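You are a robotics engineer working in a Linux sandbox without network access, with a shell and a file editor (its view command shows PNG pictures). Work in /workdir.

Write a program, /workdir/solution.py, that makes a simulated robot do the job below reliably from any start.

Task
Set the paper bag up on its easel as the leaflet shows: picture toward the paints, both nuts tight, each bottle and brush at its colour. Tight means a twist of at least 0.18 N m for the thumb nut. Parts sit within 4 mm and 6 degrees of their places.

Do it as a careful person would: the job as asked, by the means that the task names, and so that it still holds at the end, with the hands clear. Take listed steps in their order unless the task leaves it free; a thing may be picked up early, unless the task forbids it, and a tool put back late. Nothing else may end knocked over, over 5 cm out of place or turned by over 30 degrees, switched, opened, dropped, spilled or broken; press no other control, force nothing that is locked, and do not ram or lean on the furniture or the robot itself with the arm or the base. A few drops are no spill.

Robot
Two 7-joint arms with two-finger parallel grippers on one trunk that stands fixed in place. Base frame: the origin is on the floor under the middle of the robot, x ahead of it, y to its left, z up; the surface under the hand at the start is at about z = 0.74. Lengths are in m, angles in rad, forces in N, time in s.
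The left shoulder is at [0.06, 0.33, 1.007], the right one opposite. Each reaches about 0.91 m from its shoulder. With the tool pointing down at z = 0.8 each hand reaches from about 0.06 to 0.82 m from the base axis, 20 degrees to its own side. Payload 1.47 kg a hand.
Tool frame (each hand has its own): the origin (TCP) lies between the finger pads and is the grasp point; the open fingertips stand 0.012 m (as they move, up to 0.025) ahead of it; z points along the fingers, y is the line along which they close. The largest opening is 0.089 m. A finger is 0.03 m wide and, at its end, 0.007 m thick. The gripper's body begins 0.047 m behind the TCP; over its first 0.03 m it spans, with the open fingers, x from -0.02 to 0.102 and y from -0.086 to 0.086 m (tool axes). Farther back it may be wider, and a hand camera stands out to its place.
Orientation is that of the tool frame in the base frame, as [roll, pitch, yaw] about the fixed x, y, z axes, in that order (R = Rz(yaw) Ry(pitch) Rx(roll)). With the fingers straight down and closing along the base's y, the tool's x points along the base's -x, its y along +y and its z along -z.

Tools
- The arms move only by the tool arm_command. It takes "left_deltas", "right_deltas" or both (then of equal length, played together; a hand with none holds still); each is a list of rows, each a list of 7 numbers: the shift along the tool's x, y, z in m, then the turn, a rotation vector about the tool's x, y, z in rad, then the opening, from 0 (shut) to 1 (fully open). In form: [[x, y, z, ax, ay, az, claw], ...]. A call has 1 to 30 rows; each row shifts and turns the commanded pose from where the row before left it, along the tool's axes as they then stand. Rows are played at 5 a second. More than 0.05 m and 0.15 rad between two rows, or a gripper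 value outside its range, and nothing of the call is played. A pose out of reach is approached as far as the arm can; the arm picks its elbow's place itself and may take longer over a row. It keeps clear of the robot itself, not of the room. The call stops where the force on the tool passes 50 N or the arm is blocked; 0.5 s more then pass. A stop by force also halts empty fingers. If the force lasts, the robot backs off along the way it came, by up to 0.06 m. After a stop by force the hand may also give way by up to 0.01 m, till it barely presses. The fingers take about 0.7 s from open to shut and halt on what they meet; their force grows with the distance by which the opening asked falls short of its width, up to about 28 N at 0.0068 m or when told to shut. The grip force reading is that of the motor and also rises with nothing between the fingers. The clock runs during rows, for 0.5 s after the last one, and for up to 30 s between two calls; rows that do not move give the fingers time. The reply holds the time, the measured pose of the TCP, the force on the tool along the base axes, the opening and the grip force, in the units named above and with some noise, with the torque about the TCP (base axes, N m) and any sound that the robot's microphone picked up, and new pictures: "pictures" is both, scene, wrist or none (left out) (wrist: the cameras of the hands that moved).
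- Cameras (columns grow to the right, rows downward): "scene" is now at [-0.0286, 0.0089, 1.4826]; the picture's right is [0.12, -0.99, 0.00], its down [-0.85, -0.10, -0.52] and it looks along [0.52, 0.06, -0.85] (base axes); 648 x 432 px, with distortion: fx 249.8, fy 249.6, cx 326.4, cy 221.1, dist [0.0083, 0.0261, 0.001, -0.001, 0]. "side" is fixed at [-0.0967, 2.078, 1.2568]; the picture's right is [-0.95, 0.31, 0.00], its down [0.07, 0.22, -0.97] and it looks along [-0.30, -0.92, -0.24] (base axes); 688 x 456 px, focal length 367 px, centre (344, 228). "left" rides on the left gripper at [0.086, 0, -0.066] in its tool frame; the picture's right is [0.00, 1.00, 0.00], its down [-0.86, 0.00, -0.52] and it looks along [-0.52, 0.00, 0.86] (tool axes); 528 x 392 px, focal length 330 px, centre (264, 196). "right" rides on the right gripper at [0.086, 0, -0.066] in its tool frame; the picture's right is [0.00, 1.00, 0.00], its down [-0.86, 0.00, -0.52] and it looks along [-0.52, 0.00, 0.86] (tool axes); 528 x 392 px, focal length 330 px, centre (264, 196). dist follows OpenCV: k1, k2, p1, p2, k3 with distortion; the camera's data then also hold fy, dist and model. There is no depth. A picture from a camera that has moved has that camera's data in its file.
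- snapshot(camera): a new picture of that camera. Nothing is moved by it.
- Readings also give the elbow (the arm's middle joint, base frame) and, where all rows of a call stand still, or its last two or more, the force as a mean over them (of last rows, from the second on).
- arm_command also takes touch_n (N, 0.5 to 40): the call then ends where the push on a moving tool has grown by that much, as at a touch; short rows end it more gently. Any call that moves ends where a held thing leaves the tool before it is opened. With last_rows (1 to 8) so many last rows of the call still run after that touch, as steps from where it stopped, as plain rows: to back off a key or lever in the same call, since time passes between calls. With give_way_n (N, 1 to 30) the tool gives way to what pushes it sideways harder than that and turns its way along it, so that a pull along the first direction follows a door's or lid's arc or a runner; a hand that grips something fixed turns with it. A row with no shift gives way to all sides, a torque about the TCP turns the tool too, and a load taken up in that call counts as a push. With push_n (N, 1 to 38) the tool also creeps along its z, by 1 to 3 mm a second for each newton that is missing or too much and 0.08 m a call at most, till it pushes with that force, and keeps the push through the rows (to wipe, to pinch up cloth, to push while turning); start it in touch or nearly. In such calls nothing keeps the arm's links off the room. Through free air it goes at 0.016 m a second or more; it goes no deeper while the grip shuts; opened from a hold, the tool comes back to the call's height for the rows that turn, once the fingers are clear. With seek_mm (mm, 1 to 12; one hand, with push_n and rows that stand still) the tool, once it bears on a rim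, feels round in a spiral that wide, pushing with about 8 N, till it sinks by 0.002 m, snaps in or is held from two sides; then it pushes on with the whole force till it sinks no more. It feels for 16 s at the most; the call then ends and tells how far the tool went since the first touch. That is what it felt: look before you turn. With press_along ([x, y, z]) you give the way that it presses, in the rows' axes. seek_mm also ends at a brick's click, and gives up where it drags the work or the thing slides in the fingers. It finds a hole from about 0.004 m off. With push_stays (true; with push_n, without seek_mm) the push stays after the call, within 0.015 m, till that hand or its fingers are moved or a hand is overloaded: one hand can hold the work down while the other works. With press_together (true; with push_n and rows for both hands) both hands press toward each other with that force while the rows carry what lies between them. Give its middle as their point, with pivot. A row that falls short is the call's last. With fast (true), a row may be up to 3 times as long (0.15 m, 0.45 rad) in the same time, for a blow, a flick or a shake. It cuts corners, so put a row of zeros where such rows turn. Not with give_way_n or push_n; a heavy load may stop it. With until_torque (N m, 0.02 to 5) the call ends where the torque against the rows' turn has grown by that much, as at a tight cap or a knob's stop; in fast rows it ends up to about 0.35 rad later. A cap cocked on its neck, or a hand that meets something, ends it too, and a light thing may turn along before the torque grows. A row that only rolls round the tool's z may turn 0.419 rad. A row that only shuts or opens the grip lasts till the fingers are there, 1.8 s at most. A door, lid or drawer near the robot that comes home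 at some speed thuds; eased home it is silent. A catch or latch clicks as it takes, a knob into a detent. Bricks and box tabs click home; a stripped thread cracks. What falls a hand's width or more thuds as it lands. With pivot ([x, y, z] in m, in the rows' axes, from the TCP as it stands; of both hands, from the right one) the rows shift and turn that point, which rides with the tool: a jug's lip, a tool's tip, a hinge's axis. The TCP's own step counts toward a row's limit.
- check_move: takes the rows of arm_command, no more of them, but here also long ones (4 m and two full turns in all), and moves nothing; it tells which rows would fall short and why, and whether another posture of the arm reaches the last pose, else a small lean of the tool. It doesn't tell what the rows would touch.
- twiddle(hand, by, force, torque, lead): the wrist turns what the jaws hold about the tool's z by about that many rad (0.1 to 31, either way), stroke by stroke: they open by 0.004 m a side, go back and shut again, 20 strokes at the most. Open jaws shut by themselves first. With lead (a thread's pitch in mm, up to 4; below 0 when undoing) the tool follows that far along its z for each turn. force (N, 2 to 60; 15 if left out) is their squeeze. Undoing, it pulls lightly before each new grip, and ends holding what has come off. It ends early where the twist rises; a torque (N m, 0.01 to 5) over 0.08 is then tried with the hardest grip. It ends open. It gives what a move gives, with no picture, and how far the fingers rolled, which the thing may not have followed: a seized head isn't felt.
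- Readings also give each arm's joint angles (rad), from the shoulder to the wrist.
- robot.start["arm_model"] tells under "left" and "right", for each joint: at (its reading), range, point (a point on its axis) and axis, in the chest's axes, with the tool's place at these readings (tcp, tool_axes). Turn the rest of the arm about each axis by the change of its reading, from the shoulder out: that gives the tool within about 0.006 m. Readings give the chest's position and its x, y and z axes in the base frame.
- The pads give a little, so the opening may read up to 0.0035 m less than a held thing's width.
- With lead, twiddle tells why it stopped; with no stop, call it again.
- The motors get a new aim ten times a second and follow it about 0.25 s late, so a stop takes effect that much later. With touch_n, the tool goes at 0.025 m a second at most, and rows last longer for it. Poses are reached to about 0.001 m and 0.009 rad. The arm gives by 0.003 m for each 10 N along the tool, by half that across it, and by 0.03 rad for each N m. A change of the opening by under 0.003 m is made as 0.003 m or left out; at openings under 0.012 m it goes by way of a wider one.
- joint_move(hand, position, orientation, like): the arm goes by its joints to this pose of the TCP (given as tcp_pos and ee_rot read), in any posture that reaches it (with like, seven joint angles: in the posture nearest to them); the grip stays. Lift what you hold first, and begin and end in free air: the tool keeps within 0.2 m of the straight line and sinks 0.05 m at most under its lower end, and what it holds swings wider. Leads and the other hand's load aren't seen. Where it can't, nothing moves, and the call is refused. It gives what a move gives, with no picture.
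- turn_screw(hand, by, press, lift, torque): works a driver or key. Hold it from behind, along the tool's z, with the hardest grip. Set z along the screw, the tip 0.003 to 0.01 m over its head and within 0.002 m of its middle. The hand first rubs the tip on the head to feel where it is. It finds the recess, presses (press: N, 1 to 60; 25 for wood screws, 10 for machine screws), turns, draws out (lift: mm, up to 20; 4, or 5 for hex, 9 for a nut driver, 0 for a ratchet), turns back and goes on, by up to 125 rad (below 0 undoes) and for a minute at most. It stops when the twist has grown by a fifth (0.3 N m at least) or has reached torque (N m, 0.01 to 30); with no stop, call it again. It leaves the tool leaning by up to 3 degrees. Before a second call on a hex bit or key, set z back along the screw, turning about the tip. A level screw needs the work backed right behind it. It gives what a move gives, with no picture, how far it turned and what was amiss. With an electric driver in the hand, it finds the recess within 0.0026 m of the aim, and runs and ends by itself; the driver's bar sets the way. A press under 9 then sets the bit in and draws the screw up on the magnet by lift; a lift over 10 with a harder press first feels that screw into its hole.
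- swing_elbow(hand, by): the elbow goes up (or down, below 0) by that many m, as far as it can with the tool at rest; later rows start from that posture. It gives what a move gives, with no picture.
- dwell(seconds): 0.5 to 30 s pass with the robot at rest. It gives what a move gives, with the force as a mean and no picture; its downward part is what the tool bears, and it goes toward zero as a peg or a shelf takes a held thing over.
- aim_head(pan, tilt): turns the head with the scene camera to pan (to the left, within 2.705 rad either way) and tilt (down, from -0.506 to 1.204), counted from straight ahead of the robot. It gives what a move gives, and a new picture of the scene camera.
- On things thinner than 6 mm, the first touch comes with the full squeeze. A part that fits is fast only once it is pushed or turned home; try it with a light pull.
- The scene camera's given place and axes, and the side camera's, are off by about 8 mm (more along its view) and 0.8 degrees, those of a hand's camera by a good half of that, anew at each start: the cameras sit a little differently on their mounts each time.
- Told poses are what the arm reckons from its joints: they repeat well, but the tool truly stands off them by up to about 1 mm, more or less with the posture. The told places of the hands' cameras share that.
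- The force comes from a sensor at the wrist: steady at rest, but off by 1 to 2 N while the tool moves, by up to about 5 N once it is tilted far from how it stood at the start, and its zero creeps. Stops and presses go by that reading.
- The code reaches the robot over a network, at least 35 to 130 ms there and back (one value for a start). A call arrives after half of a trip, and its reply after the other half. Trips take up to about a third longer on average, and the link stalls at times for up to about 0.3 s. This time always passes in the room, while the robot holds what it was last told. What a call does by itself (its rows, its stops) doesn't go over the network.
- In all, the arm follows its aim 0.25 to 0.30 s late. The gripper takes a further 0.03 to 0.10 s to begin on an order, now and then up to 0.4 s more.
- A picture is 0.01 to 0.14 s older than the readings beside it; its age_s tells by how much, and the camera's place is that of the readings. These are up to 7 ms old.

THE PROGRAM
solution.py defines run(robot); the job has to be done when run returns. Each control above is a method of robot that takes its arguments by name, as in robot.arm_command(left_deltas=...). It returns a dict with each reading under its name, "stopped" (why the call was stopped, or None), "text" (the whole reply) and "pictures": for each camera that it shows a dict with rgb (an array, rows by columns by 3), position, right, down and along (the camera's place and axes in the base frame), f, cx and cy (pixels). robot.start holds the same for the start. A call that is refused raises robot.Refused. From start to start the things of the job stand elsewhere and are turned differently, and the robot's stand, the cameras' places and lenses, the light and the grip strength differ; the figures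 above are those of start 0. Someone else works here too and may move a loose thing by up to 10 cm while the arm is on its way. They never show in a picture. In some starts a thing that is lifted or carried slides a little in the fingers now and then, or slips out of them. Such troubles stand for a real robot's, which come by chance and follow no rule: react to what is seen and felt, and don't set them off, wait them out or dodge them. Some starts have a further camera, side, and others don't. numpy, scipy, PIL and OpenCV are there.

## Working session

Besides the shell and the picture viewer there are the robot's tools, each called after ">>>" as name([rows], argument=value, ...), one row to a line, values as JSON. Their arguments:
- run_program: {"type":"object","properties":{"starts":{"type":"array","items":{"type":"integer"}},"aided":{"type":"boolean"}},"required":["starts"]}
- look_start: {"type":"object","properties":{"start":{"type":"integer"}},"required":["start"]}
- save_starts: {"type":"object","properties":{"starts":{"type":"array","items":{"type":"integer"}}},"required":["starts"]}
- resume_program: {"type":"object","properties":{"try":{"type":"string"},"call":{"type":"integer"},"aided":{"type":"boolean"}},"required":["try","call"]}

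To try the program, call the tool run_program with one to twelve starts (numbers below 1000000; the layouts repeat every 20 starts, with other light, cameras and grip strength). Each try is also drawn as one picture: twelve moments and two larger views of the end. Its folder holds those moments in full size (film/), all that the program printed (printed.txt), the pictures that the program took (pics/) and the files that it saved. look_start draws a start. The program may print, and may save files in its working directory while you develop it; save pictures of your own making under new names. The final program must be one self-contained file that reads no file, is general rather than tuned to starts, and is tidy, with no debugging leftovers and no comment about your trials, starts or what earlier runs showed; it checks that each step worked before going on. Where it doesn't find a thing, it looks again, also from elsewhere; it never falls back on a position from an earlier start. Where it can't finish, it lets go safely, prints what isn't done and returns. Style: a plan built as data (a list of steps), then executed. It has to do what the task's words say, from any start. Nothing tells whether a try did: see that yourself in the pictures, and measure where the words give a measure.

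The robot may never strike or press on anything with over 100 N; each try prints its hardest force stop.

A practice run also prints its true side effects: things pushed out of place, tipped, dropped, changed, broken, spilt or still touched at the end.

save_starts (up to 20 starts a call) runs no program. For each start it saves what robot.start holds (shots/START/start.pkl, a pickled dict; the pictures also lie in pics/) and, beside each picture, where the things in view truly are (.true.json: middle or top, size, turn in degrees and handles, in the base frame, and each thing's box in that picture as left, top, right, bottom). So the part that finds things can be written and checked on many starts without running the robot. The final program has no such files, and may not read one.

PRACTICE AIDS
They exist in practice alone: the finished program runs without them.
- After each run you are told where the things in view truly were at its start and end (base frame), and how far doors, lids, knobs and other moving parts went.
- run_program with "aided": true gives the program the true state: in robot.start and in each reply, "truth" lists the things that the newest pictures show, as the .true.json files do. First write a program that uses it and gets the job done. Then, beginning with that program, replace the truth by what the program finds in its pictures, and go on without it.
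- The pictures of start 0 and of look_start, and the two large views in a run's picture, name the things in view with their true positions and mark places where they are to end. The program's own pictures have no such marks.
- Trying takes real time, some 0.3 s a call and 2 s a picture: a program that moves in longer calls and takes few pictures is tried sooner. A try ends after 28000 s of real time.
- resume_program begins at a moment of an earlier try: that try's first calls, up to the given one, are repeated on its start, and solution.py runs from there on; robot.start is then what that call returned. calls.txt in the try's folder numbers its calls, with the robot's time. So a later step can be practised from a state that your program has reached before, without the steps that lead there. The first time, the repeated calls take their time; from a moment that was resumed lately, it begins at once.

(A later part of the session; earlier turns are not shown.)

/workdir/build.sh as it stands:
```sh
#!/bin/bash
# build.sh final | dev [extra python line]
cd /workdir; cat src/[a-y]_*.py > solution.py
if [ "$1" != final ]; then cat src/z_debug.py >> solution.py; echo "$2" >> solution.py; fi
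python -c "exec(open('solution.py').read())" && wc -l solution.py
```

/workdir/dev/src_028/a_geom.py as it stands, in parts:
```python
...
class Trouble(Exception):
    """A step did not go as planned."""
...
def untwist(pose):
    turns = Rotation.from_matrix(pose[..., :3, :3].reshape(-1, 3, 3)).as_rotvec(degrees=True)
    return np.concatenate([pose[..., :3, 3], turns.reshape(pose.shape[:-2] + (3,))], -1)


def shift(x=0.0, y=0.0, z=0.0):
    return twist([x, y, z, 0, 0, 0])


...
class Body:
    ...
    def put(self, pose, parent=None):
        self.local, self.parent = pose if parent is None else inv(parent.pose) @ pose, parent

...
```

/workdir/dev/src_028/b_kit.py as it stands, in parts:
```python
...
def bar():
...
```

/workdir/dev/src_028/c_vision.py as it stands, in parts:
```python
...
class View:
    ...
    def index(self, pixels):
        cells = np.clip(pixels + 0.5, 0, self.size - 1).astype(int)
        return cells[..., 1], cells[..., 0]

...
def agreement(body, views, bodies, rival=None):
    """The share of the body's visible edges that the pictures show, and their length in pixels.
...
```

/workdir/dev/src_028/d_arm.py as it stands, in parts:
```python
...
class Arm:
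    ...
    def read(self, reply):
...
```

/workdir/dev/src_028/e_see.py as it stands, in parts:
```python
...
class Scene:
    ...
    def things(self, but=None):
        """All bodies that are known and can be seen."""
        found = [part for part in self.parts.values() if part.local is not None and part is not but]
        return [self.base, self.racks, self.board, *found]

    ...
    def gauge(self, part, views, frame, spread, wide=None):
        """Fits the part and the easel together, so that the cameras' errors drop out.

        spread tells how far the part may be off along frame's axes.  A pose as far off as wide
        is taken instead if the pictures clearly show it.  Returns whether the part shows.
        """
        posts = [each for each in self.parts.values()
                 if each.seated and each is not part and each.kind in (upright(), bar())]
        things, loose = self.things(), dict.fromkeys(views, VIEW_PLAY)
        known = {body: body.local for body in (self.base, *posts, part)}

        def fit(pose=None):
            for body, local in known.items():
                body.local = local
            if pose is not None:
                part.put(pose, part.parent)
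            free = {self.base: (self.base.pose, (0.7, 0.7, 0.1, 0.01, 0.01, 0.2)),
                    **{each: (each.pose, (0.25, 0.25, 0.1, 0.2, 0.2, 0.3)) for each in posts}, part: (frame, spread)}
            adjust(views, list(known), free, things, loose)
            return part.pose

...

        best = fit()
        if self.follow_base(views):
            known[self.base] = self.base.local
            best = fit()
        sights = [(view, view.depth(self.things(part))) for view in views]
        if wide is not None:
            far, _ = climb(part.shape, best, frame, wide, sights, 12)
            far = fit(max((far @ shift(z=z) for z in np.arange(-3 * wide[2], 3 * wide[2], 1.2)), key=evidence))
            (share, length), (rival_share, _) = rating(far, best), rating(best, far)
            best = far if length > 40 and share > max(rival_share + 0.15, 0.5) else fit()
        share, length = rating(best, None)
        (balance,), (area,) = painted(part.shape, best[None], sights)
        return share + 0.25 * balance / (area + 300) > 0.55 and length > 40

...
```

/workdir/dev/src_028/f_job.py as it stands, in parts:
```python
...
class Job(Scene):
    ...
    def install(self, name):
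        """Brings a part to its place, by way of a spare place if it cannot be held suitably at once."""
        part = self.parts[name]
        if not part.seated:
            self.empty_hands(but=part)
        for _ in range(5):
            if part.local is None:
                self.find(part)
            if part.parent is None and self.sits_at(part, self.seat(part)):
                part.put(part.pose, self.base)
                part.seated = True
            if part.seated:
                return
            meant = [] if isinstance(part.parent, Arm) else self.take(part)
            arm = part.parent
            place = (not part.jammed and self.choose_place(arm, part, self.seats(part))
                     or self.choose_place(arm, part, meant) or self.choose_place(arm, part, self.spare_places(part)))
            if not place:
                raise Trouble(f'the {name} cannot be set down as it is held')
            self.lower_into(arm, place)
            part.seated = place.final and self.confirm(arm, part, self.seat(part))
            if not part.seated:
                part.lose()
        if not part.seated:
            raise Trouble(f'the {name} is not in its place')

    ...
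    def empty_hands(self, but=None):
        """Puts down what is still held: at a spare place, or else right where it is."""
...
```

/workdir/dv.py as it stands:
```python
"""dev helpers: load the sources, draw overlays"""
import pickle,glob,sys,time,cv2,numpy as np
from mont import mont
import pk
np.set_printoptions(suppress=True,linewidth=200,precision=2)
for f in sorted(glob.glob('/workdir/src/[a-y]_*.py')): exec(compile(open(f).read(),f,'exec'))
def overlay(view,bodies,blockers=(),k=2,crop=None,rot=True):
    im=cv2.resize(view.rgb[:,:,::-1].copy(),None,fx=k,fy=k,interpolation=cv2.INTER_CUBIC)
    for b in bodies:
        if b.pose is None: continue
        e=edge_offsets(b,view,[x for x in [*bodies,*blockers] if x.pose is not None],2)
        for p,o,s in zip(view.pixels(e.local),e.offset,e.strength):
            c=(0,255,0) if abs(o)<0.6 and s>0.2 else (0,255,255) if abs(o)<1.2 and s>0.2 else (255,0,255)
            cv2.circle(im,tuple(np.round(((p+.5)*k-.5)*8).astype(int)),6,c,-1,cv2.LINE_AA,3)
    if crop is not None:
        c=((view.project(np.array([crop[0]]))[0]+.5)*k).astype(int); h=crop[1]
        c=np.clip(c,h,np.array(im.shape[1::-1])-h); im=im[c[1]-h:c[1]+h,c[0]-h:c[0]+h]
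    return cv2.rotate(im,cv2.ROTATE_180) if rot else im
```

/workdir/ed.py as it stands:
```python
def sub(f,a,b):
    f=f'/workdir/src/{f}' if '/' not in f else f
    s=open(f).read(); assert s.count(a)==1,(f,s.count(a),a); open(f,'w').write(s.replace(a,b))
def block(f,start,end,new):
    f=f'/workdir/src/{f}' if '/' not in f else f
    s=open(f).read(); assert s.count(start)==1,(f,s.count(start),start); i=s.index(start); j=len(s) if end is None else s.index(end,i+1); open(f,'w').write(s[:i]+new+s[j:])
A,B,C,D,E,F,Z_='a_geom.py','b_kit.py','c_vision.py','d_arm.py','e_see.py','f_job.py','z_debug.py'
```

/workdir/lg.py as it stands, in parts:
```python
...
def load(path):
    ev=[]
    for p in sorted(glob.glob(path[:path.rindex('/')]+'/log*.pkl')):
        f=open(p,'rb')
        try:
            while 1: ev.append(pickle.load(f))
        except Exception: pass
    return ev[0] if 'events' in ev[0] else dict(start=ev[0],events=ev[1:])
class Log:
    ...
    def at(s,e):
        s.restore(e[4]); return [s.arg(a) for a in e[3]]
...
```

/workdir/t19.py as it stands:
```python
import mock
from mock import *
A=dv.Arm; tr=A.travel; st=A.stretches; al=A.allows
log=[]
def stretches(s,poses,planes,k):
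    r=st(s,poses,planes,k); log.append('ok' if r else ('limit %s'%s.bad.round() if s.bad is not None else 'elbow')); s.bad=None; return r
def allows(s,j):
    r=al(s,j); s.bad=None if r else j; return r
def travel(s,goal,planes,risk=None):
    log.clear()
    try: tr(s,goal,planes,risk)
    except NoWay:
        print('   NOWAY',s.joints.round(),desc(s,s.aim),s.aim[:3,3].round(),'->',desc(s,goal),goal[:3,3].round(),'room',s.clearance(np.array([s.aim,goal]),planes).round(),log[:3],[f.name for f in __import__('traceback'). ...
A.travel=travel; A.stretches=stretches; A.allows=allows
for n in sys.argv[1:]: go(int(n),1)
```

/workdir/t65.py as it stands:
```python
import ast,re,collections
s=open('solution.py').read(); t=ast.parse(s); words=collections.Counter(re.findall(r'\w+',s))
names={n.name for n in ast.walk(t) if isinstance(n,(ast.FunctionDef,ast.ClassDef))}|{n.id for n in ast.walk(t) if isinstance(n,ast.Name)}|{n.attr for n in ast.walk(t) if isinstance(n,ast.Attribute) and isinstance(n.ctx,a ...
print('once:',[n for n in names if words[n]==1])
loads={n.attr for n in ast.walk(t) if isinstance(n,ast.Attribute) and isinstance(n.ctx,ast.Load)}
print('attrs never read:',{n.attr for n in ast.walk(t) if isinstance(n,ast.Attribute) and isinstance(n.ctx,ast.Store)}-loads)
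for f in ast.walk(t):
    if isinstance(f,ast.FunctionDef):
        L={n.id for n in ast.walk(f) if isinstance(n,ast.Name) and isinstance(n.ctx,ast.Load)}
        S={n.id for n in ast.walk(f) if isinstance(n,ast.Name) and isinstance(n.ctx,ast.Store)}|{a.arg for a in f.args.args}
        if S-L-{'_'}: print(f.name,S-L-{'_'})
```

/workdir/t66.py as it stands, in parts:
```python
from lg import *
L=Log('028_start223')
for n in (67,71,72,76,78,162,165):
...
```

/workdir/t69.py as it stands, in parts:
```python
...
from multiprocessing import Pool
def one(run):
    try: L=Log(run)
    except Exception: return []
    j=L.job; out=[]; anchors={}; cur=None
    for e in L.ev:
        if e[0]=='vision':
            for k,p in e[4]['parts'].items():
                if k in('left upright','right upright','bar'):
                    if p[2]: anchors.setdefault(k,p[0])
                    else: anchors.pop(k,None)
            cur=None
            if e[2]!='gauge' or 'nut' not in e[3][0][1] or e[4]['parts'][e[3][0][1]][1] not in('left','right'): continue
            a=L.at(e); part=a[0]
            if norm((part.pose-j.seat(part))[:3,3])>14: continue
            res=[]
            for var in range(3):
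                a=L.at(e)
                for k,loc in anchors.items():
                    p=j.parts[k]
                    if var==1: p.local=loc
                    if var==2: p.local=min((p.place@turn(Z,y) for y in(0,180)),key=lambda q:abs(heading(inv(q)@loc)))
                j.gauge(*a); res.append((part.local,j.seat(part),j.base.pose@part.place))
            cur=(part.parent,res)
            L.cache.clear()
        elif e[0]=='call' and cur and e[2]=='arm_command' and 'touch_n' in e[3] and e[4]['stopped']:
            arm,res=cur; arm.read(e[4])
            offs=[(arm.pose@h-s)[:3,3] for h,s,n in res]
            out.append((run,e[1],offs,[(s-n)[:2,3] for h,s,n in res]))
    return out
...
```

```bash
cd /workdir; grep -n "VIEW_PLAY" src/*.py | head -3; PYTHONPATH=. python - <<'E'
from ed import *
sub(E,"""        known = {body: body.local for body in (self.base, *posts, part)}
""","""        known = {self.base: self.base.local, **{each: each.place for each in posts}, part: part.local}
""")
sub(E,"(each.pose, (0.25, 0.25, 0.1, 0.2, 0.2, 0.3))","(each.pose, POST_PLAY(each))")
E
python - <<'E'
s=open('/workdir/t69.py').read()
a=s.index("                for k,loc in anchors.items():"); b=s.index("                j.gauge(*a)")
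s=s[:a]+"                globals()['POST_PLAY']=lambda p:VARS[var][p.kind is bar()]\n"+s[b:]
s=s.replace("def one(","A_=(0.25,0.25,0.1,0.2,0.2,0.3);B_=(0.15,0.15,0.1,0.06,0.06,0.3);C_=(0.07,0.07,0.1,0.02,0.02,0.3)\nVARS=[(B_,A_),(C_,A_),(C_,(0.07,0.07,0.07,0.05,0.05,0.05))]\ndef one(").replace('t69.pkl','t69b.pkl')
open('/workdir/t70.py','w').write(s)
E
time OMP_NUM_THREADS=1 OPENBLAS_NUM_THREADS=1 timeout 570 python t70.py;  python - <<'E'
import pickle,numpy as np
np.set_printoptions(suppress=True,precision=1,linewidth=200)
res=pickle.load(open('/workdir/dev/t69b.pkl','rb'))
for r,c,o,s in res:
    ok=o[0][2]<2.5
    if (not ok and r[-3:]!='225') or ok and max(np.linalg.norm(x[:2]) for x in o)>1.15: print(r[:3],r[-3:],c,'IN ' if ok else 'out',o[0],o[1],o[2],'|',s[0],s[1],s[2])
E
grep -h "gauge -> True .* nut \[[0-9]*\] \[ *3.* 21[67]\." runs/0{17,19,23,28}*/dbg.txt | sed 's/.*nut \[[0-9]*\] \[//' | awk '{x=$1-35; y=($2>0?$2-73.5:$2+73.5); print sqrt(x*x+y*y)}' | sort -g | awk '{a[NR]=$1} END{print NR,a[int(NR/2)],a[int(NR*.9)],a[NR]}'
```

```text
src/e_see.py:3:VIEW_PLAY = (0.7, 0.7, 0.7, 0.07, 0.07, 0.07)
src/e_see.py:175:               loose={arm.mount: MOUNT_PLAY, **dict.fromkeys(views, VIEW_PLAY)})
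src/e_see.py:420:        things, loose = self.things(), dict.fromkeys(views, VIEW_PLAY)
66 0.447214 0.8 1.84391multiprocessing.pool.RemoteTraceback: 
"""
Traceback (most recent call last):
  File "/workdir/t70.py", line 25, in one
    j.gauge(*a); res.append((part.local,j.seat(part),j.base.pose@part.place))
    ~~~~~~~^^^^
  File "/workdir/src/e_see.py", line 441, in gauge
    best = fit()
  File "/workdir/src/e_see.py", line 429, in fit
    **{each: (each.pose, POST_PLAY(each)) for each in posts}, part: (frame, spread)}
                         ^^^^^^^^^
NameError: name 'POST_PLAY' is not defined. Did you mean: 'POST_Y'?
"""

The above exception was the direct cause of the following exception:

Traceback (most recent call last):
  File "/workdir/t70.py", line 35, in <module>
    res=sum(Pool(4).map(one,runs,1),[]); pickle.dump(res,open('dev/t69b.pkl','wb'))
            ~~~~~~~~~~~^^^^^^^^^^^^
NameError: name 'POST_PLAY' is not defined

real	0m5.402s
user	0m8.444s
sys	0m1.702s
Traceback (most recent call last):
  File "<stdin>", line 3, in <module>
FileNotFoundError: [Errno 2] No such file or directory: '/workdir/dev/t69b.pkl'
```

```bash
cd /workdir; sed -i "s/globals()\['POST_PLAY'\]/sys.modules['dv'].POST_PLAY/; s/Pool(4)/Pool(2)/" t70.py
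time OMP_NUM_THREADS=1 OPENBLAS_NUM_THREADS=1 timeout 570 python t70.py;  cat > t71.py <<'E'
import pickle,numpy as np
np.set_printoptions(suppress=True,precision=1,linewidth=200)
res=pickle.load(open('/workdir/dev/t69b.pkl','rb'))
for r,c,o,s in res:
    ok=o[0][2]<2.5
    if (not ok and r[-3:]!='225') or ok and max(np.linalg.norm(x[:2]) for x in o)>1.15: print(r[:3],r[-3:],c,'IN ' if ok else 'out',o[0],o[1],o[2],'|',s[0],s[1],s[2])
E
python t71.py
```

```text
0 in 64 [0.36 0.57 1.01 1.25 4.93] miss 42 [0.6  1.08 1.39 1.93 3.02] seat off [0.11 0.32 0.53]
1 in 64 [0.38 0.59 1.02 1.23 4.42] miss 42 [0.19 1.16 1.36 1.96 2.93] seat off [0.02 0.08 0.14]
2 in 64 [0.45 0.62 1.18 1.45 4.58] miss 42 [0.5  1.18 1.71 2.28 3.02] seat off [0.04 0.1  0.15]
017 140 217 IN  [1.4 0.6 0. ] [1.3 0.5 0. ] [ 2.1  1.  -0. ] | [-0.1  0. ] [-0.  0.] [ 0. -0.]
017 140 322 out [ 6.1 -1.   3.7] [ 5.6 -0.6  1. ] [ 5.8 -0.9  3.9] | [-0.2  0.1] [-0.  0.] [-0.  0.]
017 140 327 IN  [ 4.9 -0.2 -1.3] [ 4.4  0.2 -4. ] [ 4.6 -0.1 -1.1] | [-0.2  0.1] [-0.  0.] [-0.  0.]
017 143 230 out [-1.   0.5  5.3] [-1.1  0.5  5.3] [-1.8  0.5  5.2] | [-0.1  0.1] [-0.  0.] [-0.  0.]
017 143 234 out [-1.4 -0.3  5.3] [-1.5 -0.3  5.3] [-2.2 -0.3  5.2] | [-0.1  0.1] [-0.  0.] [-0.  0.]
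017 147 213 out [1.8 1.  5.2] [1.7 1.1 5.2] [2.1 1.1 5.2] | [-0.  0.] [0. 0.] [0. 0.]
017 147 217 out [1.1 1.4 5.3] [1.  1.5 5.3] [1.4 1.5 5.3] | [-0.  0.] [0. 0.] [0. 0.]
017 147 223 out [3.6 0.7 5.4] [3.5 0.7 5.4] [3.9 0.8 5.4] | [-0.  0.] [-0.  0.] [0. 0.]
017 147 228 IN  [ 1.2 -0.4  0.4] [ 1.2 -0.4  0.4] [ 1.5 -0.3  0.4] | [-0.  0.] [-0.  0.] [0. 0.]
017 147 372 IN  [-0.2 -0.9  0.4] [-0.2 -0.9  0.4] [-0.8 -1.1  0.4] | [-0.1  0.1] [-0.  0.] [-0.1  0.1]
017 158 359 IN  [-0.3 -1.   0.3] [-0.3 -1.   0.3] [-0.7 -1.2  0.2] | [-0. -0.] [-0. -0.] [-0. -0.]
017 159 328 out [-0.4  0.5  5.3] [-0.6  0.6  5.3] [-0.8  0.7  5. ] | [-0.2  0.1] [-0. -0.] [-0. -0.]
017 159 332 out [-1.3  0.7  5.1] [-1.5  0.8  5.1] [-1.7  0.9  4.8] | [-0.2  0.1] [-0. -0.] [-0. -0.]
017 159 338 out [0.4 1.3 5.2] [0.4 1.3 5.1] [0.2 1.5 5. ] | [0.1 0.2] [0. 0.] [0. 0.]
017 159 342 out [-0.9  0.2  5.2] [-0.9  0.2  5.1] [-1.1  0.4  5. ] | [0.1 0.2] [0. 0.] [0. 0.]
017 159 348 out [-1.1  1.4  5.1] [-1.1  1.4  5.2] [-1.3  1.5  4.9] | [0. 0.] [0. 0.] [ 0. -0.]
019 200 317 out [-1.8 -0.2  4.8] [-1.8 -0.2  4.8] [-2.  -0.2  4.6] | [-0.   0.1] [-0.  0.] [-0.   0.1]
019 200 321 out [-2.8 -0.7  4.9] [-2.8 -0.7  4.9] [-3.  -0.7  4.7] | [-0.   0.1] [-0.  0.] [-0.   0.1]
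019 200 328 IN  [-0.9 -0.8 -0.5] [-0.9 -0.8 -0.5] [-0.9 -0.7 -0.7] | [0.1 0.2] [0. 0.] [0.  0.1]
019 202 307 out [-0.2  1.1  5.3] [-0.3  1.1  5.3] [-0.7  1.4  5. ] | [-0.2 -0.1] [-0.1 -0. ] [-0.1 -0.1]
019 202 311 out [-1.   0.5  5.1] [-1.1  0.5  5.1] [-1.5  0.8  4.8] | [-0.2 -0.1] [-0.1 -0. ] [-0.1 -0.1]
019 202 317 out [0.7 1.1 5.4] [0.6 1.1 5.4] [0.2 1.4 5.2] | [-0.1 -0. ] [-0. -0.] [-0.1 -0. ]
019 202 321 out [-1.1  0.4  5.5] [-1.2  0.4  5.5] [-1.6  0.7  5.3] | [-0.1 -0. ] [-0. -0.] [-0.1 -0. ]
019 202 327 out [-1.5  2.7  5.4] [-1.5  2.8  5.4] [-1.9  2.9  5.2] | [0.  0.1] [-0.  0.] [-0.1 -0. ]
019 202 332 IN  [-0.3  1.   0.4] [-0.3  1.1  0.4] [-0.7  1.2  0.2] | [0.  0.1] [-0.  0.] [-0.1 -0. ]
023 208 351 IN  [0.8 0.7 0.4] [0.9 0.9 0.4] [1.  1.  0.2] | [0.  0.4] [-0.   0.1] [-0.   0.1]
023 211 210 out [ 0.9 -1.1  5.2] [ 0.9 -1.1  5.2] [ 1.2 -1.5  5.1] | [0.1 0. ] [0. 0.] [0.1 0. ]
023 211 214 out [-0.4 -2.   5.2] [-0.4 -2.   5.2] [-0.1 -2.4  5.1] | [0.1 0. ] [0. 0.] [0.1 0. ]
023 211 220 out [ 2.5 -1.3  5.5] [ 2.5 -1.3  5.5] [ 2.8 -1.7  5.4] | [0.1 0. ] [0. 0.] [0.1 0. ]
023 211 224 out [ 0.6 -2.4  5.5] [ 0.6 -2.4  5.5] [ 0.9 -2.8  5.4] | [0.1 0. ] [0. 0.] [0.1 0. ]
023 211 231 IN  [ 1.  -0.6  0.5] [ 1.  -0.6  0.5] [ 1.3 -1.1  0.4] | [0.1 0. ] [0. 0.] [0.1 0. ]
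023 211 330 IN  [-0.1  0.4  0.3] [-0.2  0.4  0.3] [-0.8  1.1  0.4] | [-0.4 -0.2] [-0.1 -0. ] [-0.1 -0.1]
023 214 228 IN  [-1.4 -0.8  0.5] [-1.2 -0.7  0.5] [-1.2 -0.8  0.5] | [0.2 0. ] [0.1 0. ] [0. 0.]
023 214 324 IN  [ 0.2 -1.   0.5] [ 0.2 -1.   0.5] [-0.5 -1.2  0.6] | [-0.1 -0. ] [-0. -0.] [-0.1  0. ]
023 216 206 out [0.5 0.8 5.7] [ 0.2 -0.   6. ] [0.8 0.8 3.9] | [ 0.1 -0. ] [ 0.1 -0. ] [ 0.1 -0. ]
023 216 210 out [-0.3  0.5  5.7] [-0.6 -0.3  6. ] [-0.   0.5  3.9] | [ 0.1 -0. ] [ 0.1 -0. ] [ 0.1 -0. ]
023 216 217 IN  [ 0.9 -0.5  1. ] [ 0.9 -0.5  1. ] [ 1.1 -0.4  1.1] | [ 0.2 -0.1] [ 0.1 -0. ] [ 0.1 -0.1]
023 216 320 IN  [0.6 1.9 0.9] [-0.   1.  -0.5] [0.1 0.8 0.3] | [-0.3 -0.2] [-0.1 -0. ] [-0.1 -0. ]
028 218 199 out [ 0.8 -1.4  5.6] [ 0.8 -1.5  5.6] [ 1.3 -2.   5.6] | [ 0. -0.] [ 0. -0.] [0.1 0. ]
028 218 204 IN  [-0.1 -1.3  0.5] [-0.1 -1.4  0.5] [ 0.4 -1.9  0.5] | [ 0. -0.] [ 0. -0.] [0.1 0. ]
028 220 245 IN  [2.1 0.1 0.3] [2.1 0.2 0.4] [2.4 0.2 0.3] | [0.  0.1] [-0.  0.] [ 0. -0.]
028 222 210 out [1.5 0.3 5.3] [1.9 0.3 5.2] [2.5 0.4 5.2] | [ 0.2 -0.1] [-0. -0.] [-0.  -0.1]
028 223 481 IN  [-1.  -0.3  0.5] [-1.2 -0.3  0.5] [-1.4 -0.3  0.4] | [-0.2 -0.1] [-0. -0.] [-0.  -0.1]
028 223 587 IN  [0.3 1.1 0.8] [0.2 1.2 0.8] [0.3 1.4 0.8] | [-0.1  0. ] [-0.  0.] [-0.  0.]
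028 226 217 out [2.3 1.  5. ] [2.3 1.  5. ] [2.1 0.9 5. ] | [-0.1  0.1] [-0.  0.] [0. 0.]
028 226 222 IN  [0.9 0.8 0.1] [0.9 0.8 0.1] [0.7 0.6 0.1] | [-0.1  0.1] [-0.  0.] [0. 0.]
028 226 326 IN  [1.2 0.1 0.4] [1.2 0.2 0.4] [0.8 0.4 0.1] | [0.  0.1] [0. 0.] [0.  0.1]
real	3m53.966s
user	7m37.417s
sys	0m0.868s
```

```bash
cd /workdir; PYTHONPATH=. python - <<'E'
from ed import *
sub(E,"(each.pose, POST_PLAY(each))","(each.pose, POST_PLAY)")
sub(E,"VIEW_PLAY = (0.7, 0.7, 0.7, 0.07, 0.07, 0.07)\n","VIEW_PLAY = (0.7, 0.7, 0.7, 0.07, 0.07, 0.07)\nPOST_PLAY = (0.15, 0.15, 0.1, 0.06, 0.06, 0.3)\n")
E
sed -n 1,10p src/e_see.py; sed -n 183,196p src/c_vision.py
cat > t72.py <<'E'
from lg import *
L=Log('028_start223'); j=L.job
for e in [e for e in L.vis if e[2]=='gauge'][1:4]:
    a=L.at(e); part,views=a[:2]; j.gauge(*a); p=part.pose; things=j.things()
    print([v.n for v in views], untwist(inv(j.base.pose)@p))
    out=[]
    for z in np.arange(-45,8,1.5):
        q=p@shift(z=z); part.put(q,part.parent); s,l=agreement(part,views,things,q@shift(z=5)); out.append(f'{z:.0f}:{s:.2f}/{l:.0f}')
    print(' '.join(out))
E
python t72.py
```

```text
# ------------------------------------------------------ finding the things

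VIEW_PLAY = (0.7, 0.7, 0.7, 0.07, 0.07, 0.07)
POST_PLAY = (0.15, 0.15, 0.1, 0.06, 0.06, 0.3)
MOUNT_PLAY = (4, 4, 7, 0.5, 0.5, 0.5)
LOOKS = np.array([turn(Z, way) @ turn(Y, -tilt) @ DOWN @ turn(Z, roll)
                  for tilt in (0, 18, 36, 54, 72) for way in ALL_ROUND[:12 if tilt else 1] for roll in ALL_ROUND])


class Scene:
def climb(shape, pose, frame, spread, sights, rounds=8):
    """The best matching pose near the given one; spread tells how far it may be off along frame's axes."""
    spread = np.asarray(spread, float)
    mean, scatter = np.zeros(6), np.eye(6)
    for k in range(rounds):
        trials = np.vstack([np.zeros(6), mean, RANDOM.multivariate_normal(mean, scatter, 240 if k else 480)])
        poses = frame @ twist(trials * spread) @ inv(frame) @ pose
        scores = match(shape, poses, sights, rough=k < rounds / 2)
        order = np.argsort(-scores + 0.004 * abs(scores.max()) * dot(trials, trials))
        elite = trials[order[:16]]
        mean, scatter = elite[:8].mean(0), 0.8 * np.cov(elite.T) + 0.2 * scatter
    return poses[order[0]], scores[order[0]]


[18, 19] [ 34.37 -74.7   63.15  -0.39   0.05   0.09]
-45:0.25/159 -44:0.25/155 -42:0.21/156 -40:0.26/158 -39:0.25/124 -38:0.28/124 -36:0.29/125 -34:0.23/169 -33:0.52/171 -32:0.60/172 -30:0.51/174 -28:0.16/175 -27:0.17/177 -26:0.33/179 -24:0.24/181 -22:0.23/183 -21:0.18/185 -20:0.17/187 -18:0.10/189 -16:0.14/191 -15:0.13/193 -14:0.22/196 -12:0.22/170 -10:0.26/157 -9:0.26/144 -8:0.23/146 -6:0.18/148 -4:0.12/150 -3:0.13/152 -2:0.13/154 0:0.18/156 2:0.14/159 3:0.18/161 4:0.18/122 6:0.17/118 8:0.18/119
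[20, 21] [ 35.31 -73.44  45.95  -0.26  -0.06   0.02]
-45:0.25/149 -44:0.28/151 -42:0.30/154 -40:0.35/155 -39:0.29/119 -38:0.30/124 -36:0.27/125 -34:0.25/126 -33:0.23/127 -32:0.50/128 -30:0.14/129 -28:0.17/131 -27:0.23/132 -26:0.24/133 -24:0.12/135 -22:0.09/136 -21:0.17/138 -20:0.12/139 -18:0.21/156 -16:0.26/190 -15:0.17/192 -14:0.27/195 -12:0.21/173 -10:0.44/162 -9:0.25/143 -8:0.24/145 -6:0.27/147 -4:0.28/149 -3:0.24/151 -2:0.16/153 0:0.16/156 2:0.22/158 3:0.23/160 4:0.11/120 6:0.13/115 8:0.23/116
[22, 23] [ 35.33 -73.94  46.15  -0.32  -0.02   0.1 ]
-45:0.30/148 -44:0.30/151 -42:0.34/152 -40:0.27/154 -39:0.28/134 -38:0.32/124 -36:0.26/125 -34:0.30/126 -33:0.28/127 -32:0.49/128 -30:0.18/129 -28:0.14/130 -27:0.22/131 -26:0.24/133 -24:0.19/134 -22:0.11/135 -21:0.13/137 -20:0.11/138 -18:0.17/156 -16:0.31/190 -15:0.22/192 -14:0.28/194 -12:0.21/172 -10:0.37/161 -9:0.23/142 -8:0.35/144 -6:0.27/146 -4:0.29/148 -3:0.25/150 -2:0.16/152 0:0.14/155 2:0.21/157 3:0.30/159 4:0.11/120 6:0.17/115 8:0.13/116
```

```bash
cd /workdir; PYTHONPATH=. python - <<'E'
from ed import *
sub(E,"np.arange(-3 * wide[2], 3 * wide[2], 1.2)","np.arange(-4.5 * wide[2], 3 * wide[2], 1.2)")
sub(F,"""            if not place:
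                raise Trouble(f'the {name} cannot be set down as it is held')
""","""            if not place:
                self.empty_hands()
                raise Trouble(f'the {name} cannot be brought to its place as it is held')
""")
E
python t72.py | grep '^\['; cat > t73.py <<'E'
"""replays the held-part and confirm fits, to compare with what the run found"""
import os
from lg import *
from multiprocessing import Pool
def one(run):
    L=Log(run); j=L.job; out=[]
    evs=[e for e in L.ev if e[0] in('vision','photo')]
    for e,nxt in zip(evs,evs[1:]):
        if e[0]!='vision' or e[2]!='gauge' or len(e[3])<5: continue
        name=e[3][0][1]; st=nxt[4] if nxt[0]=='vision' else nxt[5]
        if st['parts'][name][1]!=e[4]['parts'][name][1] or st['parts'][name][0] is None or st['parts'][name][1] is None: continue
        a=L.at(e); ok=j.gauge(*a); d=untwist(inv(st['parts'][name][0])@a[0].local); L.cache.clear()
        out.append((run,e[1],name,st['parts'][name][1],ok,d))
    return out
if __name__=='__main__':
    res=sum(Pool(2).map(one,sys.argv[1:],1),[])
    print(len(res),np.percentile([norm(r[5][:3]) for r in res],[50,90,99]))
    for r in res:
        if norm(r[5][:3])>1.6 or not r[4]: print(*r)
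E
time OMP_NUM_THREADS=1 OPENBLAS_NUM_THREADS=1 timeout 570 python t73.py $(ls runs | grep ^028)
```

```text
[18, 19] [ 34.46 -74.74  32.56  -0.17   0.01   0.15]
[20, 21] [ 35.22 -73.26  36.18  -0.02  -0.03   0.19]
[22, 23] [ 35.33 -73.92  46.15  -0.31  -0.02   0.1 ]
291 [ 0.12  0.55 12.19]
028_start223 70 right upright left True [  0.09   0.01 -30.63   0.19  -0.03   0.07]
028_start223 75 right upright left True [-0.07  0.12 -9.74  0.25  0.04  0.06]
028_start223 131 right upright left True [  0.06   0.32 -31.14   0.25  -0.03   0.02]
028_start223 145 right upright left True [ -0.3    0.31 -30.72   0.18   0.09  -0.01]
028_start223 299 blue brush right True [-0.12 -0.38  2.82 -0.98  0.51 -0.09]
028_start224 491 blue brush right True [-0.06 -0.24 -1.7   0.06  0.01 -0.  ]
028_start225 145 right upright base True [ 0.18 -0.56  2.83 -0.12 -0.26  0.11]
028_start226 135 bag left True [  0.2   -0.13 -10.14   0.    -0.06   0.06]
028_start226 319 right nut right True [-1.65  1.44  0.21  1.89  2.84  0.12]
real	3m19.192s
user	6m18.744s
sys	0m1.313s
```

```bash
cd /workdir; cut -c1-150 runs/028_start226/dbg.txt | grep -A12 "#135\]" | head -16;  cut -c1-150 runs/028_start226/dbg.txt | grep -A9 "#319\]" | head -12; cut -c1-150 runs/028_start225/dbg.txt | grep -B3 -A2 "#145\]"; cat > t74.py <<'E'
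from lg import *
for a in sys.argv[1:]:
    run,c=a.split(':'); L=Log(run); j=L.job
    e=[e for e in L.vis if e[2]=='gauge' and e[1]==int(c)][0]
    for k in range(5):
        a=L.at(e); j.gauge(*a); print(run,c,[v.n for v in a[1]],untwist(inv(j.base.pose)@a[0].pose),np.round(agreement(a[0],a[1],j.things()),2))
E
python t74.py 028_start226:135 028_start226:319 028_start225:145
```

```text
[ 228.6 #135]    gauge -> True bag [34, 35] [ 37.   21.5 238.2   8.   -0.1   0.8]  share 0.76 cpu 1.3
[ 228.6 #135]   measure_held -> moved 21.75 cpu 1.3
[ 231.9 #139]    gauge -> True bag [36, 37] [ 35.5  -0.2 230.6  -0.1   0.1   0.4]  share 0.92 cpu 1.2
[ 231.9 #139]   measure_held -> moved 9.36 cpu 1.3
[ 234.9 #143]    gauge -> True bag [38, 39] [ 35.1  -0.3 239.7  -0.1   0.1  -0.1]  share 0.91 cpu 1.4
[ 234.9 #143]   measure_held -> moved 0.39 cpu 1.4
[ 237.6 #144]   steer -> False to [  0.   0. 202.] at [  0.34  -0.01 202.15] F [-0.3  0.9 -0.2] cpu 0.0
[ 240.1 #145]   steer -> False to [  0.   0. 176.] at [  0.19  -0.01 176.15] F [-0.3  0.8 -0.6] cpu 0.0
[ 240.1 #147]    gauge -> True bag [40, 41] [ 35.3   0.7 206.1  -0.1   0.1  -0.2]  share 0.88 cpu 1.4
[ 240.1 #147]   measure_held -> moved 0.06 cpu 1.4
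[ 242.8 #148]   steer -> False to [  0.    0.  173.5] at [  0.5    0.15 173.35] F [-0.3  0.9 -0.1] cpu 0.0
[ 244.7 #149]   sink -> False [  0.6    0.15 167.35] [-0.1  0.9 -0.2]
[ 254.4 #151]   sink -> False [ 0.57 -0.52  1.93] [-0.2  0.8 -0.4]
[ 256.0 #152]   sink -> True [ 0.59 -0.15  0.45] [0.1 0.7 0.7]
[ 580.5 #319]     gauge -> True right nut [66, 67] [ 36.5 -72.7 256.1   0.2   0.4  30. ]  share 0.79 cpu 1.0
[ 580.5 #319]    measure_held -> moved 0.23 cpu 1.1
[ 583.8 #320]    steer -> False to [-0.  0. 19.] at [ 0.11 -0.18 18.61] F [ 0.2  0.2 -0.3] cpu 0.0
[ 585.1 #321]    steer -> False to [-0.  0. 10.] at [0.08 0.02 9.91] F [ 0.3  0.1 -0.6] cpu 0.0
[ 585.1 #323]     gauge -> True right nut [68, 69] [ 36.1 -73.1 226.9   0.   -0.3  30. ]  share 0.79 cpu 1.1
[ 585.1 #323]    measure_held -> moved 0.34 cpu 1.1
[ 587.5 #324]    steer -> False to [0.  0.  7.5] at [0.3  0.28 7.4 ] F [ 0.4  0.  -0.8] cpu 0.0
[ 589.4 #325]    sink -> False [0.3  0.48 0.9 ] [ 0.6  0.1 -0.9]
[ 590.8 #326]    sink -> True [0.2  0.28 0.2 ] [-0.1 -0.2  0.2]
[ 590.8 #328]     gauge -> True right nut [70, 71] [ 37.  -73.2 217.1   0.   -0.2  30. ]  share 0.79 cpu 1.1
[ 590.8 #328]    measure_held -> moved 0.23 cpu 1.1
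[ 244.6 #138]   sink -> False [ 0.4   0.51 14.88] [-0.1 -0.2 -0.9]
[ 245.9 #139]   sink -> False [-0.35  0.94  4.08] [ 0.8 -0.5 -0.3]
[ 247.6 #140]   sink -> True [-0.43  1.    1.28] [ 0.2 -0.1  0.1]
[ 251.6 #145]   gauge -> True right upright [38, 39] [ 34.8 -73.3  10.1  -0.1  -0.    0.3]  share 0.71 cpu 1.2
[ 251.6 #145]  confirm -> True right upright cpu 1.2
[ 251.6 #145]  choose_grip -> True left upright final True cpu 0.0
[ 251.6 #145]  pick left upright left tilt 0 cam [-0.  1.  0.] slack 204 roll 85 bend 59 at [  0.   0. 157.]
[ 261.1 #150]    gauge -> True left upright [40] [-35.3 325.6   4.4   0.2   0.2   0.1]  share 0.82 cpu 0.5
[ 261.1 #150]   resight -> True left upright [40] [-34.9 325.2   4.3  -0.   -0.    0.1]  cpu 0.5
028_start226 135 [34, 35] [ 37.21  22.64 228.05   7.96  -0.16   0.82] [   0.9  1073.97]
028_start226 135 [34, 35] [ 37.14  22.64 228.12   7.97  -0.14   0.82] [   0.9  1073.98]
028_start226 135 [34, 35] [ 37.1   22.64 228.14   7.96  -0.13   0.8 ] [   0.9  1074.09]
028_start226 135 [34, 35] [ 37.16  22.64 228.1    7.98  -0.13   0.85] [   0.9  1073.87]
028_start226 135 [34, 35] [ 37.12  22.64 228.13   7.97  -0.13   0.81] [   0.9  1074.02]
028_start226 319 [66, 67] [ 34.02 -72.17 256.37   1.09   3.74  29.95] [  0.67 342.82]
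028_start226 319 [66, 67] [ 35.92 -72.97 255.92   0.09   0.04  29.93] [  0.43 368.19]
028_start226 319 [66, 67] [ 35.05 -72.22 256.34   0.13  -0.01  29.93] [  0.68 342.16]
028_start226 319 [66, 67] [ 35.05 -72.23 256.35   0.13  -0.01  29.93] [  0.67 342.16]
028_start226 319 [66, 67] [ 34.02 -72.16 256.35   1.09   3.48  29.99] [  0.68 342.76]
028_start225 145 [38, 39] [ 35.04 -73.88  12.57  -0.22  -0.37   0.46] [   0.76 1211.72]
028_start225 145 [38, 39] [ 35.   -74.1   12.65  -0.28  -0.35   0.56] [   0.77 1218.73]
028_start225 145 [38, 39] [ 34.96 -74.05  12.89  -0.26  -0.31   0.53] [   0.76 1219.84]
028_start225 145 [38, 39] [ 35.   -73.94  12.7   -0.23  -0.34   0.48] [   0.76 1212.5 ]
028_start225 145 [38, 39] [ 35.01 -74.05  12.66  -0.27  -0.35   0.54] [   0.77 1218.71]
```

```bash
cd /workdir; ./build.sh dev; cp -r src dev/src_029; awk 'length>120' src/[a-y]*.py | wc -l; python t65.py | tail -3; (timeout 500 python t19.py 3 12 2>&1 | tail -6 | cut -c1-200)
```

```text
2257 solution.py
0
placing_strain {'self'}
steer {'self'}
sits_at {'self'}
      watch black brush  l tilt 36 cam [-0.5  0.7 -0.5] slack 376 roll 111 bend 41 along [ 0.3 -0.9 -0.4]
  blue brush: pick r tilt 10 cam [-0.9  0.5 -0.2] slack 234 roll -123 bend 41 at [ 1. -0. 96.] w 11.4 back [  0.   0. -66.] 13s
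      place r tilt 10 cam [-0.5  0.9 -0.2] slack 220 roll -74 bend 57 final  1.2
      watch blue brush  l tilt 36 cam [-0.4 -0.9 -0.3] slack 250 roll -16 bend 45 along [ 0.7  0.4 -0.5]
The easel is set up.
start 12 robot time 815 calls 333 cpu 14 swings 0 jm 8 j2 47 limits set() elbow y rel -490
```

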